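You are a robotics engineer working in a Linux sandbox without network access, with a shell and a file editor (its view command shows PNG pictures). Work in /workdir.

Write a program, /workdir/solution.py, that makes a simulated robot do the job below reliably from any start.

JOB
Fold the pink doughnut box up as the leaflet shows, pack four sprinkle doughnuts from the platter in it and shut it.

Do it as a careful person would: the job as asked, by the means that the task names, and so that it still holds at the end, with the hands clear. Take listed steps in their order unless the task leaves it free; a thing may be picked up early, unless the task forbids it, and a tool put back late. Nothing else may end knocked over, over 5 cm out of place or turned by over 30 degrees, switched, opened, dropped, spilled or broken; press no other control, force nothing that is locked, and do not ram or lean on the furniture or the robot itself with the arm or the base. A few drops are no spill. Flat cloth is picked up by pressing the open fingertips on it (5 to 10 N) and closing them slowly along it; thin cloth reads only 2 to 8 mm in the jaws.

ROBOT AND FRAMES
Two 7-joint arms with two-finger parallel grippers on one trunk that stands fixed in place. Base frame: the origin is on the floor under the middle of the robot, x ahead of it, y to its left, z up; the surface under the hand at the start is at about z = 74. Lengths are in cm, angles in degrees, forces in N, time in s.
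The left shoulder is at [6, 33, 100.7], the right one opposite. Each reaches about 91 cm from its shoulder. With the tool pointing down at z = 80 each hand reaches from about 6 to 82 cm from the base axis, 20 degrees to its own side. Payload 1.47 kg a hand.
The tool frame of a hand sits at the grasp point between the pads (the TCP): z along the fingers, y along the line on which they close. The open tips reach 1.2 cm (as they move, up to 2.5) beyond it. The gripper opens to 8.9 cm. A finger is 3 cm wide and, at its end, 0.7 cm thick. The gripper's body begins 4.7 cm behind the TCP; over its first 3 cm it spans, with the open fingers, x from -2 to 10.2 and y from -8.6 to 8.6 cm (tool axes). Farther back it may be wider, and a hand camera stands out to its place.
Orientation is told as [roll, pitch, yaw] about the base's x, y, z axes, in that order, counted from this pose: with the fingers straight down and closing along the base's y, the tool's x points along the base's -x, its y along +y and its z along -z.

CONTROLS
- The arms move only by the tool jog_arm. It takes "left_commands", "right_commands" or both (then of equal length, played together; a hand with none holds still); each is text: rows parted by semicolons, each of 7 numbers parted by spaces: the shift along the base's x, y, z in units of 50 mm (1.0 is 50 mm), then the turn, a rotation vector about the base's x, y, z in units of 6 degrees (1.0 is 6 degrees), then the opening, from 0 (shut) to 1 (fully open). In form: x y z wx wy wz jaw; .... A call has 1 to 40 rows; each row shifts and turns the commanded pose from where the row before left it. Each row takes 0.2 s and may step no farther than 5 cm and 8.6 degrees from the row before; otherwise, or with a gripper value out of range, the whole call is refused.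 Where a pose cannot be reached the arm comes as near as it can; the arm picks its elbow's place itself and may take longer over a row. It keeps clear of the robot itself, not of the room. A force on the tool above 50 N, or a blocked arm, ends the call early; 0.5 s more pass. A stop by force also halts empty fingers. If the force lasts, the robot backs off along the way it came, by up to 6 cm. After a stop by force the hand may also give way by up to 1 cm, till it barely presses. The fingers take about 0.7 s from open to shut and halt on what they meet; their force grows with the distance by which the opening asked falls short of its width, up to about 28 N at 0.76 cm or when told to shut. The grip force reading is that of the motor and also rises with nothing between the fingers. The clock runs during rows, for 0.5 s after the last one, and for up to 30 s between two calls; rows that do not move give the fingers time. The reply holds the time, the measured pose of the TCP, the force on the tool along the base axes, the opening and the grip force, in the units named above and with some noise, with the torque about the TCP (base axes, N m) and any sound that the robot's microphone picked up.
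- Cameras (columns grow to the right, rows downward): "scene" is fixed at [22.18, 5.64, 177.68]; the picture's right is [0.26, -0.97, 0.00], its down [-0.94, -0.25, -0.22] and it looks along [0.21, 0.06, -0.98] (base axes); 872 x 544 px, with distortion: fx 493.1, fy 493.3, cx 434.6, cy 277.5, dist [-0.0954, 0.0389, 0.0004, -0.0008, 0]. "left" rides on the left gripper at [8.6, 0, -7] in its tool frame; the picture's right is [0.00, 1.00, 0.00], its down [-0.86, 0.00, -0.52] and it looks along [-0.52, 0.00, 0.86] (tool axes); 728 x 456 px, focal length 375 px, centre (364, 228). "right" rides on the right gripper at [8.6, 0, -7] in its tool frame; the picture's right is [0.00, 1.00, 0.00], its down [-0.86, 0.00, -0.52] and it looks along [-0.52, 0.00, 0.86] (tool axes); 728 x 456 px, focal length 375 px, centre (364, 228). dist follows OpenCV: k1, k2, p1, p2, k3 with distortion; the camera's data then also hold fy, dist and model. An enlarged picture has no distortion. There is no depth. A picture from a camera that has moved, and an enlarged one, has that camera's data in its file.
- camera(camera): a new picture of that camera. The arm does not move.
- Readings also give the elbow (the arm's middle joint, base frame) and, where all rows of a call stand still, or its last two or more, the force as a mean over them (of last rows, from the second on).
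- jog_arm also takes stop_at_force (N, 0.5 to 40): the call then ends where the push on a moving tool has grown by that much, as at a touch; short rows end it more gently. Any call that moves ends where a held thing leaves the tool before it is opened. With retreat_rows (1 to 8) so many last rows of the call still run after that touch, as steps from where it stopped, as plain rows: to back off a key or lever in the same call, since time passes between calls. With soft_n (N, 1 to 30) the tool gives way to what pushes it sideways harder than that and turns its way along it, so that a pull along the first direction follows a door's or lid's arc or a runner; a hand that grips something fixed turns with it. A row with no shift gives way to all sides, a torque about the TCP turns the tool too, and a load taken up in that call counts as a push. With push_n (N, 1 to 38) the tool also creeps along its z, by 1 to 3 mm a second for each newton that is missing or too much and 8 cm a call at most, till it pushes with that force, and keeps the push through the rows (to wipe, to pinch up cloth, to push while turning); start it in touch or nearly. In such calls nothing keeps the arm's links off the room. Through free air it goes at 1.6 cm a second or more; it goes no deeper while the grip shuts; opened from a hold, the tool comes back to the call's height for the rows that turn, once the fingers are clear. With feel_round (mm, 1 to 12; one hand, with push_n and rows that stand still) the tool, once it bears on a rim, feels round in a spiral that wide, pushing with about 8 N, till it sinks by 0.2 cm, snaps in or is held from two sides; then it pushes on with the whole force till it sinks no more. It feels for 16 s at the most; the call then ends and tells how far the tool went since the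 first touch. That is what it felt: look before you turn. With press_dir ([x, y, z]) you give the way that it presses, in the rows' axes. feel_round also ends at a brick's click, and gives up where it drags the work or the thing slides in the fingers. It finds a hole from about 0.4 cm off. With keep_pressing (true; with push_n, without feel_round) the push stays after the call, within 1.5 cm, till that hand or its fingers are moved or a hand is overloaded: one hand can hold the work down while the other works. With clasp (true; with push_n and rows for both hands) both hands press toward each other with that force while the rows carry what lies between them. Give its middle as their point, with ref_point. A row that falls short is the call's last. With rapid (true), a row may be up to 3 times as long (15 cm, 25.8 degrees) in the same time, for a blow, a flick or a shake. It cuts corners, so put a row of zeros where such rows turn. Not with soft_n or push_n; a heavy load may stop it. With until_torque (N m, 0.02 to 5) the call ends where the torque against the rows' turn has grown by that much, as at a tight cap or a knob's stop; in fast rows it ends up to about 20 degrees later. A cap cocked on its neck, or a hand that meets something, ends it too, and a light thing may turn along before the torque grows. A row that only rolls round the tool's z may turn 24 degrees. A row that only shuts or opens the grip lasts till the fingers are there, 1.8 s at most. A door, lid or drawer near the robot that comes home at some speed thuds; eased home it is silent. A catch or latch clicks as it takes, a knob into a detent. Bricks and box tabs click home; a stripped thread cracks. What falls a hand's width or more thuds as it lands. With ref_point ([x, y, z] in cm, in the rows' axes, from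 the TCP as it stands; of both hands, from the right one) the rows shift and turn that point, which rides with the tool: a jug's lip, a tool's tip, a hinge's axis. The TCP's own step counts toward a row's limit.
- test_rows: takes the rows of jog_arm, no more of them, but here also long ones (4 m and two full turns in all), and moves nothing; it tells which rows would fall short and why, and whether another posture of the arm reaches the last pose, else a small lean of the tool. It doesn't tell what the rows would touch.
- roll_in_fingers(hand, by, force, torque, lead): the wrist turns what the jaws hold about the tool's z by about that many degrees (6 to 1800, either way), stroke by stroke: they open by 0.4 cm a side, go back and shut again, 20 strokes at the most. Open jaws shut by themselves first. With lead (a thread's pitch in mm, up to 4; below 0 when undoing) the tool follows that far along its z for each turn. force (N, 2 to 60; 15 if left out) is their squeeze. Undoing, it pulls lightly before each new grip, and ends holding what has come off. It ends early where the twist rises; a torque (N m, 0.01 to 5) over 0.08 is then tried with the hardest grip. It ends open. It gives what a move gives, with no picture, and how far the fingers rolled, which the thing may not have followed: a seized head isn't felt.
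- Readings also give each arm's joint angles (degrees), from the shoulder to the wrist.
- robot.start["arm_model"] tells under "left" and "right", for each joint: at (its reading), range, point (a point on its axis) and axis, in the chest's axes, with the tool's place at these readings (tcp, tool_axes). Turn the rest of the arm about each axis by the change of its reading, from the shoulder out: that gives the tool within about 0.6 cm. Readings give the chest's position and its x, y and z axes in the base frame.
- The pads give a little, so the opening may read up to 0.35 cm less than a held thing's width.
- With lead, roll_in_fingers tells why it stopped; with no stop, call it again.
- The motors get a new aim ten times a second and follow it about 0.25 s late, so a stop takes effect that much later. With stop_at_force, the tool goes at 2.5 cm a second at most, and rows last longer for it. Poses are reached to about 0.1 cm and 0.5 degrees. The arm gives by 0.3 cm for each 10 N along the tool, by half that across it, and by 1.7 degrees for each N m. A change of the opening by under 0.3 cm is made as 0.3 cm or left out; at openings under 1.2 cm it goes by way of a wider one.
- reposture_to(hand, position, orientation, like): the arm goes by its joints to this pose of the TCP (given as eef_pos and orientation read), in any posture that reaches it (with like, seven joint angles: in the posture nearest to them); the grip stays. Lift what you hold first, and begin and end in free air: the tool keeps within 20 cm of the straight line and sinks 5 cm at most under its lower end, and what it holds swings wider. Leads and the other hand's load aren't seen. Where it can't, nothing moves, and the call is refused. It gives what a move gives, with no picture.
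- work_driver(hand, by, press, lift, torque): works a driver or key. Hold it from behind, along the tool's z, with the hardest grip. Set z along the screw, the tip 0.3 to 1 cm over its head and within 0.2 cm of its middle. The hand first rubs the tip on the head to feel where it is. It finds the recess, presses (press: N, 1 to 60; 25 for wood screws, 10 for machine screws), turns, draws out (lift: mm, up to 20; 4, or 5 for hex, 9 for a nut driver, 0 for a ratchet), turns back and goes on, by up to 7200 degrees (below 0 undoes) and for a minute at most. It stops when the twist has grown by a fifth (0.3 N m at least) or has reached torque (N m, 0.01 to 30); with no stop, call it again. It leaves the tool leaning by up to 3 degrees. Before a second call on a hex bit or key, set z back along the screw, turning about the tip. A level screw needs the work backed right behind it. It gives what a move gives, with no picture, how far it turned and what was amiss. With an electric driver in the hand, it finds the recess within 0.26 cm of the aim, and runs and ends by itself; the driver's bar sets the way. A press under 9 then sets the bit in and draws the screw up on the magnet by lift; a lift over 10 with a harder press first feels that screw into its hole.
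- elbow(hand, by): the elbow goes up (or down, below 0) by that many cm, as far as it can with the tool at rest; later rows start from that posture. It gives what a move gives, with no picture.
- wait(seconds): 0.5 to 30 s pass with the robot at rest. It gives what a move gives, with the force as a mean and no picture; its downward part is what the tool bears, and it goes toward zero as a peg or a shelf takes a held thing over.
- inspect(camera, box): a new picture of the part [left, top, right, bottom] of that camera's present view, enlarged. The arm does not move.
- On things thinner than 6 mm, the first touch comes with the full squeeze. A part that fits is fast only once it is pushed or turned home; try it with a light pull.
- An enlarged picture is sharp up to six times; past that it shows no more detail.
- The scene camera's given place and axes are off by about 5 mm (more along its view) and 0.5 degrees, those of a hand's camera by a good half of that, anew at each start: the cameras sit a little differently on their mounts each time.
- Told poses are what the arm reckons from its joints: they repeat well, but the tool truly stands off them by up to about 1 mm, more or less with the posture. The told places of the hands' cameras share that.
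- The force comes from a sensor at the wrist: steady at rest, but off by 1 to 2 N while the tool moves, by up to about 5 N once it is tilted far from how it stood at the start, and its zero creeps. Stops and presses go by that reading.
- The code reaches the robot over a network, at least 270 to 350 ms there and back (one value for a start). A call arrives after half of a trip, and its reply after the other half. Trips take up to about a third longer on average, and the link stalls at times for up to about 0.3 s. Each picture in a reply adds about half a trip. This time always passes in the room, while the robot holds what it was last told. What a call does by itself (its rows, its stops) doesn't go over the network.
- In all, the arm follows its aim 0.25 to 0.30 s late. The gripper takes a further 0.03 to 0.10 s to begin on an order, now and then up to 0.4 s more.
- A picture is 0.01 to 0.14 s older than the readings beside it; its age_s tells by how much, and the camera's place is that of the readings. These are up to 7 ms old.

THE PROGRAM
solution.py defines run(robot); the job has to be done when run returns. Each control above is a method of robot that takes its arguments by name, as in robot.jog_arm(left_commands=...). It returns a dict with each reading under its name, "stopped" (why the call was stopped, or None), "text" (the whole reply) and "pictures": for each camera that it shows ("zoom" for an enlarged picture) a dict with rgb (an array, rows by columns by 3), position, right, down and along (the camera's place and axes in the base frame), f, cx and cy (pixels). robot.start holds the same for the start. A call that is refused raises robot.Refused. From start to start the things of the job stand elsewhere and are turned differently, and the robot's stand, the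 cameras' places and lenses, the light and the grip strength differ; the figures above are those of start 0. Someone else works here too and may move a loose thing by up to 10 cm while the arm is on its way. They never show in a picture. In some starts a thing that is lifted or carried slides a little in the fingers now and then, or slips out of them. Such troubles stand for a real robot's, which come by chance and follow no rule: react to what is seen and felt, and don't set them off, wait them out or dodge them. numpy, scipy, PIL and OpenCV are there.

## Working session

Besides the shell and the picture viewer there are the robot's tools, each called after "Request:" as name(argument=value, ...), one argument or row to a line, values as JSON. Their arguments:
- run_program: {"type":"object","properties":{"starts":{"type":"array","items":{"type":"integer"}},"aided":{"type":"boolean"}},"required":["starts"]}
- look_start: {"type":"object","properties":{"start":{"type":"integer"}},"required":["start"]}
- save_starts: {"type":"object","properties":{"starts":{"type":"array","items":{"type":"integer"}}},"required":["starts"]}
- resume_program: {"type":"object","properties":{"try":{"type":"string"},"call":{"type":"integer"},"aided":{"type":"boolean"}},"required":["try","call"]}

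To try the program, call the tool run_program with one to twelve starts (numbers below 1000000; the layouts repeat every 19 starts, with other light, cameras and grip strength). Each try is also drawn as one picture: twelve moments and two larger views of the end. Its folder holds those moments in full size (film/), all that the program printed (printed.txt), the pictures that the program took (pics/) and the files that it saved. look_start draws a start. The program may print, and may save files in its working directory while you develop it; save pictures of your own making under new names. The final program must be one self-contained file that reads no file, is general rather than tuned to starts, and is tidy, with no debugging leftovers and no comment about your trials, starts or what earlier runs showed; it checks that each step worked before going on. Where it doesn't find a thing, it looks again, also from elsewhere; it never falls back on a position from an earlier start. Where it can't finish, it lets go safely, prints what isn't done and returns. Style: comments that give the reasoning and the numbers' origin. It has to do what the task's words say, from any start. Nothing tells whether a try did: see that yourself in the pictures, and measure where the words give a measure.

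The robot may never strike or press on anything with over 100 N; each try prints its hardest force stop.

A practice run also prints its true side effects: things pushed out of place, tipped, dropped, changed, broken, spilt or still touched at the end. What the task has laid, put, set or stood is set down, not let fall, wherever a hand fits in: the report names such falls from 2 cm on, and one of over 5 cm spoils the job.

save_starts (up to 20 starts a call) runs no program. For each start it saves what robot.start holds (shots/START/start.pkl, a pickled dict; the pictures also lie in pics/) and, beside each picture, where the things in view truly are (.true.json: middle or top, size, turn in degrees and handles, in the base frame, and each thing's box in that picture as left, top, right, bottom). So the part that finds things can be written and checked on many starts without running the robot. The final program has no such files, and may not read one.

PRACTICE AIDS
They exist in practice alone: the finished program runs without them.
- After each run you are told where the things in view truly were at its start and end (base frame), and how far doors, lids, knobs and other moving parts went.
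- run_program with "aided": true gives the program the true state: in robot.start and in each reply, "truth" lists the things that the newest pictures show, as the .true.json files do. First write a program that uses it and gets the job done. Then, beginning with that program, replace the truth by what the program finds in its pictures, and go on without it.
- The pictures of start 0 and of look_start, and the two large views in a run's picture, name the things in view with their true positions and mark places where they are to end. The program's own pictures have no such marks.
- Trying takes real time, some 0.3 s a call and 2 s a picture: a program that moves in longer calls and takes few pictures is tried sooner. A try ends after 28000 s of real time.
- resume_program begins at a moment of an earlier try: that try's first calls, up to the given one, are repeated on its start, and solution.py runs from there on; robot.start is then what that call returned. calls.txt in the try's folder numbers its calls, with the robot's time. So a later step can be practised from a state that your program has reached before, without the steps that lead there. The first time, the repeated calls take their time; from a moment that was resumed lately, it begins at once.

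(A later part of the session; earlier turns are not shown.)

```bash
cd /workdir && cat prog/f_job.py
```

```text
# ------------------------------------------------------------------------------------ the job

# Pairs of places for the cameras that show the whole work area in spite of the fingers.
SURVEY = [{"left": (46, 54, 119), "right": (46, 0, 119)}, {"left": (46, 30, 119), "right": (46, -28, 119)}]
CREASE_MOMENT = 22                     # N cm that bend a crease of this card
GRIP_HEIGHT = 0.65                     # of the tips above a doughnut's foot: below its widest, yet off the platter's slope
CARRY_HEIGHT = 7.2                     # of the tips: the doughnut then clears the walls by 1 cm
ROUND_DOUGHNUT = 5.8                   # leaves 0.5 cm on each side of it
ON_DOUGHNUT = 3.9                      # squeezes it with 1.5 N, far from the 7 N that dent it


class Bench:
    """The two arms, what they know of the box, and the moves that all steps have in common."""

    def __init__(self, robot):
        self.robot, self.arms = robot, Arms(robot)
        self.mounts = {hand: np.zeros(6) for hand in HANDS}
        self.wood = {}
        self.headroom = {hand: BODY_CLEAR for hand in HANDS}
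        self.carton = self.room = None
        self.stage = TRAY_STAGE
        self.mishaps = []                  # how else the box may stand, should the present step go wrong
        self.doughnuts = []

    def aim(self, point, axes, on_tool=TIP, **more):
        """The pose that puts this point of the tool at this point of the box's frame."""
        axes = self.carton.axes @ axes
        return Aim(self.carton.to_base(point) - axes @ on_tool, axes, **more)

    def force(self, hand):
        return self.arms.force(hand) @ self.carton.axes

    def give(self, hand, on_tool):
        return self.carton.axes.T @ self.arms.give(hand, on_tool) @ self.carton.axes

    def eased(self, post, spots=None, most=EASE):
        """The post, leant as far as it takes to reach its spot, or all of these, from above."""
        tips = self.carton.to_base([(*spot, z) for spot in spots or [post.spot] for z in (0, BODY_CLEAR)])
        return post._replace(axes=self.carton.axes.T @ eased(post.hand, tips, self.carton.axes @ post.axes, most))

    def view(self, hand):
        view = View(hand, self.robot.camera(camera=hand)["pictures"][hand], self.wood.get(hand))
        self.wood[hand] = view.wood
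        return view.mount(self.mounts[hand])

    def raise_cameras(self, eyes, yaw=0):
        """Put the cameras at these places, looking straight down, the fingers outward."""
        ways = {}
        for hand, eye in eyes.items():
            axes = tool(yaw + (90 if hand == "left" else -90)) @ rot("y", CAMERA_TILT)
            ways[hand] = [Aim(eye - axes @ CAMERA, axes, 0)]
        self.arms.travel(ways)

    def views_from(self, eyes, yaw=0):
        self.raise_cameras(eyes, yaw)
        return [self.view(hand) for hand in eyes]

    def part(self):
        """Lift the hands clear of the box and draw each back to its own end, where it can turn."""
        self.arms.rise(self.headroom)
        if self.carton:
            ways = {}
            for hand, sign, limit in (("left", 1, 22), ("right", -1, 8)):
                back = limit - sign * self.carton.to_box(self.arms.point(hand))[1]
                if back > 1 and abs(self.carton.place[2]) < 20:
                    ways[hand] = [Aim(self.arms.aim[hand][0] + sign * back * self.carton.axes[:, 1])]
            if ways:
                self.arms.travel(ways)

    def guesses(self):
        return [self.carton.bent(bends) for bends in ({}, *self.mishaps)]

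    def survey(self, loose=()):
        """Find the box, the doughnuts and the free table afresh, wherever they are."""
        self.part()
        for nearer in (0, 6, 3):
            views = [view for eyes in SURVEY for view in
                     self.views_from({hand: np.subtract(eye, (nearer, 0, 0)) for hand, eye in eyes.items()})]
            if self.carton and any(self.carton.bends.values()):
                yaws = self.carton.place[2] + np.arange(-40, 41, 4)
                carton = likeliest(views, [locate(views, guess.bends, yaws, loose) for guess in self.guesses()])
            else:
                carton = fit_mounts(views, locate(views, {}, range(-180, 180, 4), loose))[0]
            if agreement(views, carton, within=4) > 0.55:
                self.carton, self.room, self.doughnuts = carton, Room(views, carton), find_doughnuts(views)
                return
        raise Snag("the box is not to be seen")

    def look(self, loose=()):
        """Measure the box from above its lid and its tray; returns the two views.  A true fit finds
        nine edges in ten, one that is off by a panel's width fewer than half."""
        self.part()
        for _ in range(3):
            eyes = {hand: self.carton.to_base((0, v, max(28, self.headroom[hand] + 12)))
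                    for hand, v in (("left", 20), ("right", -4))}
            views = self.views_from(eyes, self.carton.place[2])
            carton = likeliest(views, [measure(views, guess, loose) for guess in self.guesses()])
            if agreement(views, carton) > 0.55:
                self.carton = carton
                return views
            self.survey(loose)
            self.make_room()
        raise Snag("the box does not look as it should")

    def make_sure(self, slack=1.0):
        """Someone may have moved the box since it was measured.  Calibrated cameras agree to 0.2 cm."""
        views = [self.view(hand) for hand in HANDS]
        seen = fit_carton(views, self.carton)
        shift = np.linalg.norm((seen.place - self.carton.place) * (1, 1, 0.25))
        if shift > 0.7 * slack or agreement(views, seen, within=4 * slack) < 0.45:
            raise Snag("the box is not where it was")

    def approach(self, *posts):
        """From the look: turn the hands while they are apart, then bring them over their posts."""
        apart, over = {}, {}
        for hand, (u, v), axes in posts:
            height = self.headroom[hand]
            apart[hand] = [self.aim((min(u, 0), max(v, 22) if hand == "left" else min(v, -8), height + 2), axes)]
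            over[hand] = [self.aim((u, v, height), axes)]
        for ways in (apart, over):
            self.arms.travel(ways)
            self.arms.keep_elbow_out()
        self.make_sure()

    def hover(self, post, height=CARD):
        return self.aim((*post.spot, height + 0.9), post.axes, lowest_corner(post.axes))

    def hold(self, post, force, pull=(0, 0), height=CARD):
        """From the hover, press the fingertip on the card.  The aim lies beyond it by what the arm
        gives; about four fifths of the force arrive, the rest goes into the finger's own play."""
        corner, point = lowest_corner(post.axes), np.array([*post.spot, height])
        before, beyond = self.force(post.hand), self.give(post.hand, corner) @ (*pull, -force)
        beyond *= min(1, 3.4 / np.linalg.norm(beyond))     # 4 cm behind its aim, an arm counts as blocked
        way = [self.aim(point, post.axes, corner), self.aim(point + beyond, post.axes, corner)]
        self.arms.move({post.hand: way + PAUSE * 2}, step=0.6)
        if (self.force(post.hand) - before)[2] < 0.3 * force:
            raise Snag("the holding finger does not bear on the box")

    def take_hold(self, post, force, height=CARD):
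        self.arms.lower({post.hand: self.hover(post, height)})
        self.hold(post, force, height=height)

    def make_room(self):
        """Slide the box to where the hands have room and reach for the stage."""
        for _ in range(6):
            goal = best_place(self.carton, self.room, self.stage)
            now, there = awkwardness([self.carton.place, goal], self.carton, self.room, self.stage)
            near = np.linalg.norm((goal - self.carton.place) * (1, 1, 0.3)) < 1.2
            if abs(self.carton.place[2]) < 10 and (near or now < there + 0.8):
                return
            # The fingers creep on the card by a tenth of a shift, and by more of a turn.
            lag = (goal - self.carton.place) * (0.1, 0.1, 0.15) + (0, 0, np.clip(goal[2] - self.carton.place[2], -2, 2))
            try:
                self.slide(slide_path(self.carton, self.room, goal + lag))
            except Snag as snag:
                print(f"sliding the box: {snag}; looking again")
            self.survey()
        if abs(self.carton.place[2]) > 15:
            raise Snag("the box does not follow the fingers")

    def slide(self, path):
        """Rubber grips card (0.57) a little better than card grips wood (0.4), so two fingertips take
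        the box along; to turn it as well they must be far apart."""
        posts = [post for hand in HANDS for post in slide_posts(hand, self.carton, self.room, path)[:1]]
        if not posts:
            raise Snag("the box is out of reach")
        self.arms.travel({hand: [self.aim((*spot, BODY_CLEAR), axes)] for hand, spot, axes in posts})
        self.arms.keep_elbow_out()
        self.make_sure(slack=2.5)          # the first slide comes before the cameras are calibrated
        self.arms.lower({post.hand: self.hover(post) for post in posts})
        for post in posts:
            self.hold(post, 12)
        ways = {}
        for hand, spot, _ in posts:        # one row for each place, so that the hands keep their distance
            track = placed([self.carton.place, *path], [spot])[:, 0]
            ways[hand] = [Aim(self.arms.aim[hand][0] + point - track[0]) for point in track] + PAUSE * 2
        self.carton = self.carton.moved(path[-1])
        self.arms.move(ways, step=4.9)

    def expect(self, bends):
        self.carton = self.carton.bent(bends)

    def until(self, shortfall, act, watch, what, tries=4, slack=5):
        """Act and look till nothing is lacking; shortfall() tells how many degrees still are."""
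        for _ in range(tries):
            if shortfall() <= 0:
                return
            try:
                act()
            except Snag as snag:
                print(f"{what}: {snag}; looking again")
            self.look(watch)
        if shortfall() > slack:
            raise Snag(what + " does not stay as it should")


class Stroke:
    """A shut finger that lifts a flat flap by its edge and carries it round its crease."""

    def __init__(self, bench, flap):
        self.bench, self.arms, self.lean_back = bench, bench.arms, flap.lean_back
        self.hand, self.axes = flap.worker.hand, flap.worker.axes
        self.crease = np.array([*flap.crease, CARD / 2])
        span = np.array([*flap.worker.spot, CARD / 2]) - self.crease
        self.length = np.linalg.norm(span)
        self.outward = span / self.length
        # The lowest corner of the pad that faces the flap.
        self.corner = np.array([lowest_corner(self.axes)[0], -PAD * np.sign(self.outward @ self.axes[:, 1]), TIP[2]])
        self.start = (self.crease + (self.length + 0.8) * self.outward) * (1, 1, 0)
        self.level, self.give, self.idle = 0, np.zeros((3, 3)), np.zeros(3)

    def at(self, angle, radius, push=0, bend=0):
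        """The finger under the flap at this angle and this far from the crease, pushing toward the
        crease and bending with so many N."""
        c, s = cos_sin(angle)
        along, normal = c * self.outward + s * UP, c * UP - s * self.outward
        point = self.crease + radius * along - CARD / 2 * normal + self.level * max(c, 0) * UP
        axes = rot(np.cross(self.outward, UP), -self.lean_back * ramp(angle, 100, 150)) @ self.axes
        return self.bench.aim(point + self.give @ (bend * normal - push * along), axes, self.corner)

    def move(self, way, step=3.0):
        self.arms.move({self.hand: way}, step)

    def push(self):
        return (self.bench.force(self.hand) - self.idle) @ self.outward

    def above_start(self, height):
        return self.bench.aim(self.start + height * UP, self.axes, self.corner)

    def take_stock(self):
        """The force reading and the arm's give in this posture, with the finger free."""
        self.idle, self.give = self.bench.force(self.hand), self.bench.give(self.hand, self.corner)

    def touch_down(self):
        """Feel for the table beside the edge: the finger must get lower than the card's 3 mm."""
        self.take_stock()
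        if not self.arms.touch(self.hand, self.above_start(-0.5), 2):
            raise Snag("no table beside the flap")
        self.level = self.arms.point(self.hand, self.corner)[2] - TABLE

    def press_edge(self, push):
        """Slide in along the table, bearing on it lest the finger ride up onto the card."""
        self.move([self.at(0, radius, bend=-2.5) for radius in (self.length + 0.6, self.length - 0.1)]
                  + [self.at(0, self.length, push, -2)] + PAUSE * 3, step=0.25)
        return self.push() > 0.25 * push

    def feel_edge(self, push):
        """Count the stroke from where the edge is felt."""
        for _ in range(3):
            if self.press_edge(push):
                felt = self.bench.carton.to_box(self.arms.point(self.hand, self.corner))
                self.crease += ((felt - self.crease) @ self.outward - self.length) * self.outward
                return
            self.crease -= 0.2 * self.outward
        raise Snag("the flap's edge is not to be felt")

    def lift(self, push):
        """Friction alone lifts the edge, and only in steps of 3 mm.  A first small lift leaves the
        edge just off the table, so that the finger gets a better hold for the second."""
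        def lift_by(heights, push):
            angles = np.degrees(np.divide(heights, self.length))
            self.move([self.at(a, self.length, push, min(CREASE_MOMENT, 1.2 * a) / self.length) for a in angles] + PAUSE)
            return angles[-1]

        def back_down(angle):
            self.move([self.at(angle, self.length + 1), self.above_start(0.8), self.above_start(0.2)._replace(step=0.3)])
        self.feel_edge(0.6 * push)
        back_down(lift_by((0, 0.15, 0.3, 0.5, 0.8, 1.1), 0.8 * push))
        for _ in range(4):
            self.press_edge(push)
            angle = lift_by([0, 0.15, *np.arange(0.35, 0.5 * self.length, 0.3)], push)
            if self.push() > 0.2 * push:
                return
            back_down(angle)
        raise Snag("the flap slips off the finger")

    def carry(self, first, top, push=0, press=0):
        """Swing the flap on; as it gets steep the push fades and the finger slides onto its face.
        At the end it presses with so many N more."""
        self.move([self.at(a, self.length - 0.7 * ramp(a, 30, 70), push * (1 - ramp(a, 30, 70)),
                           CREASE_MOMENT / self.length + press * ramp(a, top - 30, top))
                   for a in (*np.arange(first, top - 1, 10), top)] + PAUSE * 2)

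    def leave(self, top):
        """Come back with the flap as it springs up, and go on level: lower down, the bar behind the
        pad would hook the flap's edge."""
        way = [self.at(a, self.length - 0.7) for a in np.linspace(top, 95, 6)]
        self.move(way + [Aim(way[-1].position + self.bench.carton.axes @ (4.5 * self.outward))])
< truncated lines 291-471 >
....spot, 5.5])
        self.arms.move({"right": [aim for force in (3, 8, 15, 21, 27) for aim in
                                  (self.aim(point - force * give[:, 2], post.axes), *PAUSE * 2)]}, step=0.5)

    def fold_lid_flaps(self):
        """The tuck is left well short of a right angle: sprung against the front wall, it holds the lid shut."""
        self.stage = LID_STAGE
        self.survey()
        self.make_room()
        self.look()
        for at in SIDES.values():
            self.fold_flap(at + " wing", top=171, least=88)
        self.fold_flap("tuck", top=124, least=52)

    def on_lid(self, wall, lid, radius, lean, press=0):
        """The left fingertip's front corner on the lid's outer face, this far from its crease, with the
        back wall and the lid at these angles."""
        def way(angle):
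            return np.array([0, *cos_sin(angle)])
        point = (0, WALL_V, CARD / 2) + WALL * way(wall) + radius * way(wall + lid) - CARD / 2 * way(wall + lid + 90)
        point -= press * self.give("left", TIP)[:, 2]
        return self.aim(point, tool(270, 0, lean), TIP - (1.5, 0, 0), opening=0)

    def under_lid(self, wall, lid):
        """As the lid comes over, the finger stands up and moves toward the crease, out of the other's way.
        A lid that was bent before would fold before the wall rose, so it is pushed by the crease."""
        if self.carton.bends["lid"] > 30:
            return self.on_lid(wall, lid, radius=2.5, lean=np.interp(wall + lid, (145, 160), (35, 20)))
        return self.on_lid(wall, lid, radius=np.interp(lid, (15, 30, 40, 50), (13.4, 12, 10, 7)),
                           lean=np.interp(wall + lid, (35, 95, 120, 140), (35, 15, 15, 10)))

    def tilt_lid(self):
        """The lid lies too flat to get under: pinch the tuck and swing it about the back wall's crease."""
        lean = rot("x", self.carton.bends["tuck"] - 90)

        def at(angle, opening, above=0):
            swing = rot("x", angle)
            point = (0, WALL_V, CARD / 2) + swing @ ((0, TUCK_V - WALL_V, 0) + (1.8 + above) * lean[:, 2])
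            return self.aim(point, swing @ lean @ tool(180), opening=opening)
        first = self.carton.bends["back wall"] + 0.75 * self.carton.bends["lid"]
        self.approach(Post("left", (0, 32), lean @ tool(180)), WALL_HOLDER)
        self.take_hold(WALL_HOLDER, 15, WALL_HEIGHT)
        self.arms.move({"left": [at(first, 3, 7)] + PAUSE})
        self.arms.lower({"left": at(first, 3)})
        self.arms.move({"left": [at(first, 0)] + PAUSE * 3})
        try:
            self.expect({"back wall": 14, "lid": 3})
            self.arms.move({"left": [at(a, 0) for a in (*np.arange(first, 60, 4), 60, *range(60, 21, -4))]})
        finally:
            self.arms.move({"left": [Aim(opening=3)] + PAUSE * 2})
        self.arms.move({"left": [at(22, 3, 6)]})

    def stand_lid(self):
        """The left finger slips under the lid and stands the back wall up; returns the way it took."""
        wall = max(self.carton.bends["back wall"] - 9, 6.8)    # any lower, the finger would meet the table
        lid = self.carton.bends["lid"] - 3
        way = [self.under_lid(a, max(lid, 5 * ramp(a, 80, 90))) for a in np.linspace(wall, 90, 8)]
        beside = way[0]._replace(position=way[0].position + 8 * self.carton.axes[:, 1])
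        spot = self.carton.to_box(beside.position + beside.axes @ TIP)[:2]
        self.approach(Post("left", spot, self.carton.axes.T @ beside.axes), WALL_HOLDER)
        self.take_hold(WALL_HOLDER, 15, WALL_HEIGHT)
        self.arms.lower({"left": beside})
        self.arms.move({"left": way + [self.under_lid(90, max(lid, 15))] + PAUSE}, step=1.5)
        return [beside] + way

    def fold_back(self):
        """The ears keep the back wall from being overbent: stood up, it sinks back to 34 degrees."""
        def stand():
            way = self.stand_lid()
            self.expect({"back wall": 34, "lid": 4})
            self.arms.move({"left": way[::-1]}, step=1.5)
        watch = ["back wall", "lid", "tuck"]
        self.headroom["left"] = LID_CLEAR
        self.until(lambda: 9 - self.carton.bends["back wall"], self.tilt_lid, watch, "the back wall", slack=2)
        self.until(lambda: 25 - self.carton.bends["back wall"], stand, watch, "the back wall")

    def pack(self):
        """One doughnut at a time.  Each round counts them anew, so a lost one is simply fetched again."""
        liking = -70
        for _ in range(14):
            seen = find_doughnuts(self.look())
            inside = [spot for spot in seen if np.abs(self.carton.to_box((*spot, 0))[:2]).max() < SIDE_U]
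            places = self.carton.to_base([(*spot, 0) for spot, _ in SLOTS])[:, :2]
            free = [i for i, place in enumerate(places) if all(np.linalg.norm(place - spot) > 1.1 for spot in inside)]
            if not free:
                return
            strays = [spot for spot in inside if np.linalg.norm(places - spot, axis=1).min() > 1.1]
            try:
                if strays:
                    spot, others = strays[0], inside
                else:
                    others = self.loose_doughnuts()
                    spot = min(others, key=lambda spot: np.linalg.norm(spot - self.carton.place[:2]))
                rest = [other for other in inside if other is not spot]
                slot = max(free, key=lambda i: min([5.5] + [np.linalg.norm(places[i] - other) for other in rest]))
                self.carry(self.pick(spot, others, liking), *SLOTS[slot])
            except Snag as snag:
                print(f"packing: {snag}; looking again")
                liking = -((50 - liking) % 150)        # try it from another side
        raise Snag("not all four doughnuts are in the box")

    def loose_doughnuts(self):
        """The doughnuts outside the box: looked for where they were last seen, else everywhere."""
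        def outside(spots):
            return [spot for spot in spots if np.abs(self.carton.to_box((*spot, 0))[:2]).max() > SIDE_U]
        if outside(self.doughnuts):
            x, y = np.mean(outside(self.doughnuts), 0)
            self.doughnuts = find_doughnuts(self.views_from({"right": np.array([x, y - 7, TABLE + 32])}))
        if not outside(self.doughnuts):
            self.survey()
            self.look()
        if not outside(self.doughnuts):
            raise Snag("no doughnut is to be seen")
        return outside(self.doughnuts)

    def pick(self, spot, others, liking):
        """Take the doughnut; returns the pose in which it was taken."""
        def over(height, opening):
            return Aim(np.r_[spot, TABLE + height] - axes @ tip_at(opening), axes, opening)
        for _ in range(4):                 # look once more from just above: it may have been moved
            axes = tool(grasp_yaw(spot, [other for other in others if np.linalg.norm(other - spot) > 3], self.carton, liking))
            self.arms.move({"right": [over(12, ROUND_DOUGHNUT), over(CARRY_HEIGHT, ROUND_DOUGHNUT)] + PAUSE * 2})
            view, aimed = self.view("right"), spot
            others = find_doughnuts([view])
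            if not others:
                raise Snag("the doughnut is gone")
            spot = min(others, key=lambda spot: np.linalg.norm(spot - aimed))
            if np.linalg.norm(spot - aimed) < 1:
                break
        else:
            raise Snag("the doughnut does not stay in place")
        height = ground_under(view, spot) + GRIP_HEIGHT
        self.arms.move({"right": [over(CARRY_HEIGHT, ROUND_DOUGHNUT)]})
        self.arms.lower({"right": over(3.6, ROUND_DOUGHNUT)})
        if self.arms.touch("right", over(height, ROUND_DOUGHNUT), 2):
            height = self.arms.point("right", tip_at(ROUND_DOUGHNUT))[2] - TABLE + 0.3
        self.arms.move({"right": [over(height, w) for w in (ROUND_DOUGHNUT, 5.2, 4.6, ON_DOUGHNUT)] + PAUSE * 3})
        icing = np.r_[spot + 0.4 * axes[:2, 0], TABLE + height + 1.4]      # on the camera's side, out of the shadow
        tipped = shows_sprinkles(view, icing) and not shows_sprinkles(self.view("right"), icing)
        if tipped or self.arms.reply["right_gripper_width"] > ON_DOUGHNUT + 0.25:
            self.let_go()
            self.shake_off()
            raise Snag("the doughnut does not lie flat between the fingers")
        return over(height, ON_DOUGHNUT)

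    def carry(self, taken, slot, yaw):
        """Carry the doughnut low over the wall and set it down in its place; or back where it was."""
        tip = tip_at(ON_DOUGHNUT)
        lifted = taken._replace(position=np.r_[taken.position[:2], TABLE + CARRY_HEIGHT + tip[2]])
        goal = self.aim((*slot, CARD + GRIP_HEIGHT - 0.25), tool(yaw), tip)
        try:
            try:
                self.arms.move({"right": [lifted._replace(step=1), self.aim((*slot, CARRY_HEIGHT), tool(yaw), tip)]
                                + PAUSE * 2}, step=1.5)
                self.make_sure()
            except Slip:
                raise
            except Snag:
                self.arms.move({"right": [lifted]}, step=1.5)
                goal = taken
            self.arms.touch("right", goal, 3)
        finally:                           # the fingers shut for the next look, and must be empty then
            self.let_go()

    def let_go(self):
        position, axes = self.arms.aim["right"]
        opened = Aim(position + axes @ (tip_at(ON_DOUGHNUT) - tip_at(ROUND_DOUGHNUT)), axes, ROUND_DOUGHNUT)
        self.arms.move({"right": [opened] + PAUSE * 4 + [Aim(opened.position + 3 * UP, step=0.7)]})

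    def shake_off(self):
        """Soft dough can hook a finger and fold it in, which shows in the opening.  Opened wide, low
        over the platter, the finger springs back and sheds it."""
        for _ in range(4):
            if abs(self.arms.reply["right_gripper_width"] - ROUND_DOUGHNUT) < 0.15:
                return
            self.arms.move({"right": [Aim(opening=FULL_OPENING)] + PAUSE * 8
                            + [Aim(opening=ROUND_DOUGHNUT)] + PAUSE * 4})

    def shut(self):
        """Shut is when the lid, let go, lies level on the tray: only the tuck inside it holds it there."""
        def gap():
            return 180 - self.carton.bends["back wall"] - self.carton.bends["lid"]

        def act():
            if gap() > 25:
                self.lower_lid()
                self.tuck_in()
            elif gap() > 10:               # the tuck's edge has caught on the front wall's top
                self.approach(Post("left", (0, 8), tool(270, 0, 20)), TUCK_PUSHER)
                self.arms.move({"left": [self.on_lid(90, 50, 2.5, 20)], "right": [self.pushing((0, -13, 9))]})
                self.tuck_in()
            else:
                self.press_lid()
        self.mishaps = [{"back wall": wall, "lid": lid, "tuck": 62} for wall, lid in ((20, 45), (50, 48), (85, 50))]
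        self.until(lambda: gap() - 2, act, ["back wall", "lid", "tuck"], "the lid", tries=6, slack=2)

    def pushing(self, point):
        """The right fingertip's upper edge at this point."""
        return self.aim(point, TUCK_PUSHER.axes, TIP - (0, PAD, 0))

    def lower_lid(self):
        """The left finger lowers the lid till the tuck hangs just above the front wall."""
        self.stand_lid()
        self.arms.move({"left": [self.under_lid(90, a) for a in (30, 40, 46) if a > self.carton.bends["lid"] - 3]
                        + PAUSE}, step=1.5)
        self.arms.move({"right": [self.pushing((0, -7.3, 7)), self.pushing((0, -13, 9))]})
        self.arms.move({"left": [self.under_lid(90, a) for a in (51, 56, 62, 67, 71)] + PAUSE * 2}, step=1)
        # With nothing to hold it, the box has crept toward the right hand by up to 1 cm.
        self.expect({"back wall": 90, "lid": 68})
        self.carton = fit_carton([self.view(hand) for hand in HANDS], self.carton, ["lid", "tuck"])

    def tuck_in(self):
        """The right finger pushes the tuck in behind the front wall while the left one shuts the lid."""
        def on_tuck(angle):
            """With the lid at 70 degrees: 3.7 cm down the tuck's outer face."""
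            R, t = Carton((0, 0, 0), {"back wall": 90, "lid": 70, "tuck": angle}).frames()["tuck"]
            return self.pushing(R @ (0, TUCK_V + 3.7, 0) + t - TABLE * UP)

        def flat(lid, press, inward=0.6):
            """The tip's 3 cm lie flat on the lid and on the back wall's top, so the hand's lean sets the
            lid's angle.  Pressing, and drawn inward, it keeps the push on the tuck from tipping the box."""
            aim = self.on_lid(90, lid, 2.5, 90 - lid, press)
            return aim._replace(position=aim.position - inward * self.carton.axes[:, 1])
        self.arms.move({"left": [flat(70, 0, 0), flat(70, 14, 0), flat(70, 17)] + PAUSE}, step=0.5)
        self.arms.move({"right": [on_tuck(angle) for angle in (20, 45, 60, 75, 88, 100, 110)] + PAUSE}, step=0.7)
        # The finger stays on the tuck till that is 2 cm deep, and yields as the lid's edge comes forward.
        stops = ((73, -6.4), (76, -6.6), (79, -6.95), (82, -7.25), (84, -7.4))
        self.arms.move({"left": [aim for lid, _ in stops for aim in (flat(lid, 20), *PAUSE)],
                        "right": [aim for _, v in stops for aim in (self.pushing((0, v, 6.7)), *PAUSE)]})
        self.arms.move({"right": [self.pushing((0, -13, 7.5))]})
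        # Two degrees past level, since the back wall springs out by as much when it is let go.
        self.expect({"back wall": 88, "lid": 92, "tuck": 87})
        self.arms.move({"left": [flat(lid, 20) for lid in (86, 89, 92)] + PAUSE * 3})

    def press_lid(self):
        """Press the lid's front down till it is level; 3 N do that, 10 N tell that something jams."""
        post = Post("right", (0, -5), tool(-180))
        self.approach(post)
        self.arms.move({"right": [self.aim((*post.spot, 10), post.axes)]})
        self.arms.touch("right", self.aim((*post.spot, WALL_HEIGHT - 0.2), post.axes), 10)
        self.expect({"back wall": 89, "lid": 91})

    def withdraw(self):
        with suppress(Snag):
            self.part()
            self.raise_cameras({hand: np.array(SURVEY[hand == "right"][hand]) for hand in HANDS})


def run(robot):
    job = Job(robot)
    steps = [("finding the blank", job.find_blank),
             ("sliding it within reach", job.make_room),
             ("the sides", job.fold_sides), ("the ears", job.fold_ears), ("the front wall", job.fold_front),
             ("the lid's flaps", job.fold_lid_flaps), ("the back wall", job.fold_back),
             ("packing the doughnuts", job.pack), ("shutting the lid", job.shut)]
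    for done, (_, step) in enumerate(steps):
        try:
            step()
        except Snag as snag:
            print(f"Stopped, as {snag}.  Not done:", ", ".join(what for what, _ in steps[done:]))
            break
    else:
        print("The box is folded, packed and shut.")
    job.withdraw()
```

```bash
cd /workdir && sed -n 286,474p prog/f_job.py
```

```text
    def leave(self, top):
        """Come back with the flap as it springs up, and go on level: lower down, the bar behind the
        pad would hook the flap's edge."""
        way = [self.at(a, self.length - 0.7) for a in np.linspace(top, 95, 6)]
        self.move(way + [Aim(way[-1].position + self.bench.carton.axes @ (4.5 * self.outward))])


class Job(Bench):
    def find_blank(self):
        """Shut the fingers, bring both arms into one known posture and survey the table."""
        homes = {hand: Aim(np.array([42, y, 108.0]), tool(0), 0) for hand, y in (("left", 22), ("right", -24))}
        self.arms.move({hand: [home] for hand, home in homes.items()})
        for hand, home in homes.items():
            self.arms.take_posture(hand, home)
        self.survey()

    def calibrate(self):
        """See the blank from four sides with each camera, to learn how the camera sits on its hand."""
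        views = self.views_from({hand: self.carton.to_base((0, v, 28)) for hand, v in (("left", 20), ("right", -4))},
                                self.carton.place[2])
        for hand, other, stops in (("left", "right", ((90, 3), (180, 10), (270, 15))),
                                   ("right", "left", ((-90, 3), (-180, 0), (-265, -7)))):
            self.raise_cameras({other: np.array(SURVEY[other == "right"][other])})
            for yaw, v in stops:
                post = self.eased(Post(hand, (0, v), tool(yaw)), most=26)
                self.arms.travel({hand: [self.aim((*post.spot, 16), post.axes)]})
                views.append(self.view(hand))
        carton, mounts = fit_mounts(views, fit_carton(views, self.carton))
        if agreement(views, carton) < 0.7:
            raise Snag("the views of the blank do not agree")
        self.carton, self.mounts = carton, mounts

    def begin_flap(self, name, push, hold):
        """Hold the blank and get the finger under the flap; returns the stroke and its angle so far."""
        flap, angle = FLAPS[name], self.carton.bends[name]
        stroke, holder = Stroke(self, flap), self.eased(flap.holder)
        self.approach(flap.worker._replace(spot=stroke.start[:2]), holder)
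        if angle > 12:                     # bent before, it stands high enough for the finger
            first = max(6, angle - np.degrees(2.5 / stroke.length))
            self.take_hold(holder, hold)
            self.arms.move({stroke.hand: [stroke.at(first, stroke.length + 1)._replace(step=1)]})
            stroke.take_stock()
            return stroke, first
        self.arms.lower({holder.hand: self.hover(holder), stroke.hand: stroke.above_start(0.5)})
        stroke.touch_down()                # first, since a stop at a touch slackens the other hand
        self.hold(holder, hold, 3 * stroke.outward[:2])
        stroke.lift(push)
        return stroke, 40

    def fold_flap(self, name, top, least, strokes=1, press=0):
        """Bend the flap to the top angle.  It springs back to 0.6 of that, less 8 degrees, and keeps
        some degrees more with each further stroke; it must keep the least."""
        def act():
            stroke, first = self.begin_flap(name, push=15, hold=32)
            for count in range(strokes):
                stroke.carry(55 if count else first, top, 0 if count else 15, press)
                self.expect({name: least + 4} | {ear: -35 for ear in family(name)[1:]})
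                stroke.leave(top)
        self.until(lambda: least - self.carton.bends[name], act, family(name), "the " + name)

    def fold_sides(self):
        """From 135 degrees on the ears meet the flat walls and bend outward, which takes some force;
        at 162 they let the side go no farther."""
        for _ in range(3):
            try:
                self.calibrate()
                break
            except Snag as snag:
                print(f"calibrating: {snag}; looking again")
                self.survey()
                self.make_room()
        self.look()
        for at in SIDES.values():
            self.fold_flap(at + " side", top=160, least=86, strokes=2, press=22)

    def fold_ears(self):
        """Ears short of a right angle would overhang the walls' creases and block them."""
        for end in EARS:
            names = {su: f"{at} {end} ear" for su, at in SIDES.items()}
            self.until(lambda: 86 - min(self.carton.bends[name] for name in names.values()),
                       lambda: self.sweep_ears(end, {su: name for su, name in names.items() if self.carton.bends[name] < 86}),
                       family("far side") + family("near side"), f"the {end} ears")
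        self.until(lambda: 88 - min(self.carton.bends[at + " side"] for at in SIDES.values()),
                   self.push_sides, family("far side") + family("near side"), "the sides", tries=2)

    def sweep_ears(self, end, names):
        """The finger goes round the ear's upright crease, 4.2 cm from it, till the ear lies on the side."""
        sv, worker, holder = EARS[end]
        worker, holder = self.eased(worker, [(-12, worker.spot[1]), (12, worker.spot[1])]), self.eased(holder)
        fingers = FINGERS @ worker.axes.T

        def at(su, angle, height=1.3):
            c, s = cos_sin(angle)
            along, normal = np.array([-su * s, sv * c, 0]), np.array([-su * c, -sv * s, 0])
            behind = CARD / 2 + (fingers @ normal).max()
            return self.aim((su * SIDE_U, sv * EAR_V, height) + 4.2 * along - behind * normal, worker.axes)
        self.approach(worker, holder)
        self.take_hold(holder, 20)
        for su, name in names.items():
            first = min(self.carton.bends[name] - 25, 55)
            self.arms.move({worker.hand: [at(su, first, 9), at(su, first, 7)]})
            self.arms.lower({worker.hand: at(su, first)})
            self.expect({name: 91})
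            self.arms.move({worker.hand: [at(su, a) for a in np.linspace(first, 180, 16)] + PAUSE * 2
                            + [at(su, a) for a in range(160, 50, -15)] + [at(su, 55, 9)]})

    def push_sides(self):
        """Bending the ears leans the sides out; pushed 2 degrees past upright they stay upright."""
        _, worker, holder = EARS["front"]
        worker, holder = self.eased(worker, [(-12, -5), (12, -5)]), self.eased(holder)
        self.approach(worker, holder)
        self.take_hold(holder, 20)
        for su, at in SIDES.items():
            if self.carton.bends[at + " side"] < 88:
                # The bar behind the pad, 1.27 cm from the tool's axis, meets the side's top edge.
                lean = -2.8 * worker.axes[0, 2] / worker.axes[2, 2]
                away, near = ((su * u + lean, -5, 2.5) for u in (11.3, SIDE_U + 1.25))
                self.arms.move({worker.hand: [self.aim(away + 6.5 * UP, worker.axes)]})
                self.arms.lower({worker.hand: self.aim(away, worker.axes)})
                self.expect({at + " side": 90})
                self.arms.move({worker.hand: [self.aim(near, worker.axes, step=0.5)] + PAUSE * 2 + [
                    self.aim(away, worker.axes, step=1), self.aim(away + 6.5 * UP, worker.axes)]})

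    def fold_front(self):
        """Front wall up, inner wall over the ears, tabs into their slots; they click as they go home."""
        clicks = self.arms.clicks

        def shortfall():
            return max(86 - self.carton.bends["front wall"], 3 if self.arms.clicks == clicks else 0)

        def act():
            if self.carton.bends["front wall"] < 86:
                stroke, first = self.begin_flap("front wall", push=10, hold=28)
                stroke.carry(first, 95, push=10)
                self.fold_over()
                self.pinch_wall()
            else:
                self.approach(Post("right", (0, -7.7), tool(-180)))
            self.expect({"front wall": 90, "wall top": 90, "inner wall": 90})
            self.seat_wall()
        self.until(shortfall, act, ["front wall"], "the front wall")

    def fold_over(self):
        """The same finger tips the inner wall over the ears, about the wall's narrow top."""
        axes, way = tool(-180, -10, -15), []
        fingers = FINGERS @ axes.T
        for angle, radius in ((20, 3), (30, 3), (45, 2.5), (60, 2.5), (75, 2.5)):
            c, s = cos_sin(angle)
            along, normal = np.array([0, s, c]), np.array([0, c, -s])
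            behind = (fingers[fingers @ along < 5.3 - radius] @ normal).max() - 0.1
            point = (-2, -WALL_V, WALL + CARD / 2) + (WALL_TOP + radius) * along - behind * normal
            way += [self.aim(point, axes, step=1)] + PAUSE
        self.arms.move({"right": way})

    def pinch_wall(self):
        """The fingers slide down astride the double wall and close on it.  The tabs would jam on the
        floor short of their slots, so the fingers rise a little as they close, and take them along."""
        def astride(outer, opening, height):
            """The outer pad at v = outer, the tips at this height."""
            return self.aim((-1, outer + opening / 2, height), tool(-180), tip_at(opening), opening=opening)
        self.arms.move({"right": [astride(-5, 0, 7), astride(-4.2, 0, 7)]
                        + [astride(-4.2 - w, w, 7) for w in (1.3, 2.1, 3, 3.8, 4.6)] + PAUSE * 2}, step=1)

        def follow(*stops):
            for stop in stops:
                with suppress(Slip):       # card that yields between the pads feels like a loss
                    self.arms.move({"right": [astride(*stop)] + PAUSE * 3}, step=0.7)
        try:
            follow((-8.6, 4.5, 5.5), (-8.4, 4.4, 4), (-8.35, 4.2, 2.5), (-8.35, 3.7, 1.3), (-8.35, 3.2, 0.7))
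            self.arms.move({"left": [Aim(*self.arms.pose("left"))]})      # from here on it only rests on the floor panel
            follow((-8.35, 2.7, 0.9), (-8.35, 2.2, 1.2), (-8.35, 1.7, 1.5), (-8.35, 1.3, 1.8), (-8.35, 0.9, 1.9),
                   (-8.2, 0.5, 1.9), (-8.2, 0.5, 0.9), (-8.35, 1.25, 0.5), (-8.2, 0.6, 0.5))
            width = self.arms.reply["right_gripper_width"]
        finally:                           # half open, the fingers would wedge on the wall and lift the box
            with suppress(Slip):
                self.arms.move({"right": [astride(-8.8, 2, 0.8), *PAUSE * 2, astride(-9.8, 4, 0.8), *PAUSE * 3]})
        self.arms.rise({"right": 8})
        if not 0.7 < width < 1.2:
            raise Snag("the double wall is not 0.9 cm thick")

    def seat_wall(self):
        """3 N on the wall's top click the tabs in, and about 23 N square the top."""
        post = Post("right", (0, -7.7), tool(-180))
        self.arms.move({"right": [self.aim((*post.spot, 8), post.axes, opening=0)] + PAUSE * 4})
        self.arms.lower({post.hand: self.hover(post, 5.5)})
        give, point = self.give("right", TIP), np.array([*post.spot, 5.5])
        self.arms.move({"right": [aim for force in (3, 8, 15, 21, 27) for aim in
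                                  (self.aim(point - force * give[:, 2], post.axes), *PAUSE * 2)]}, step=0.5)
```

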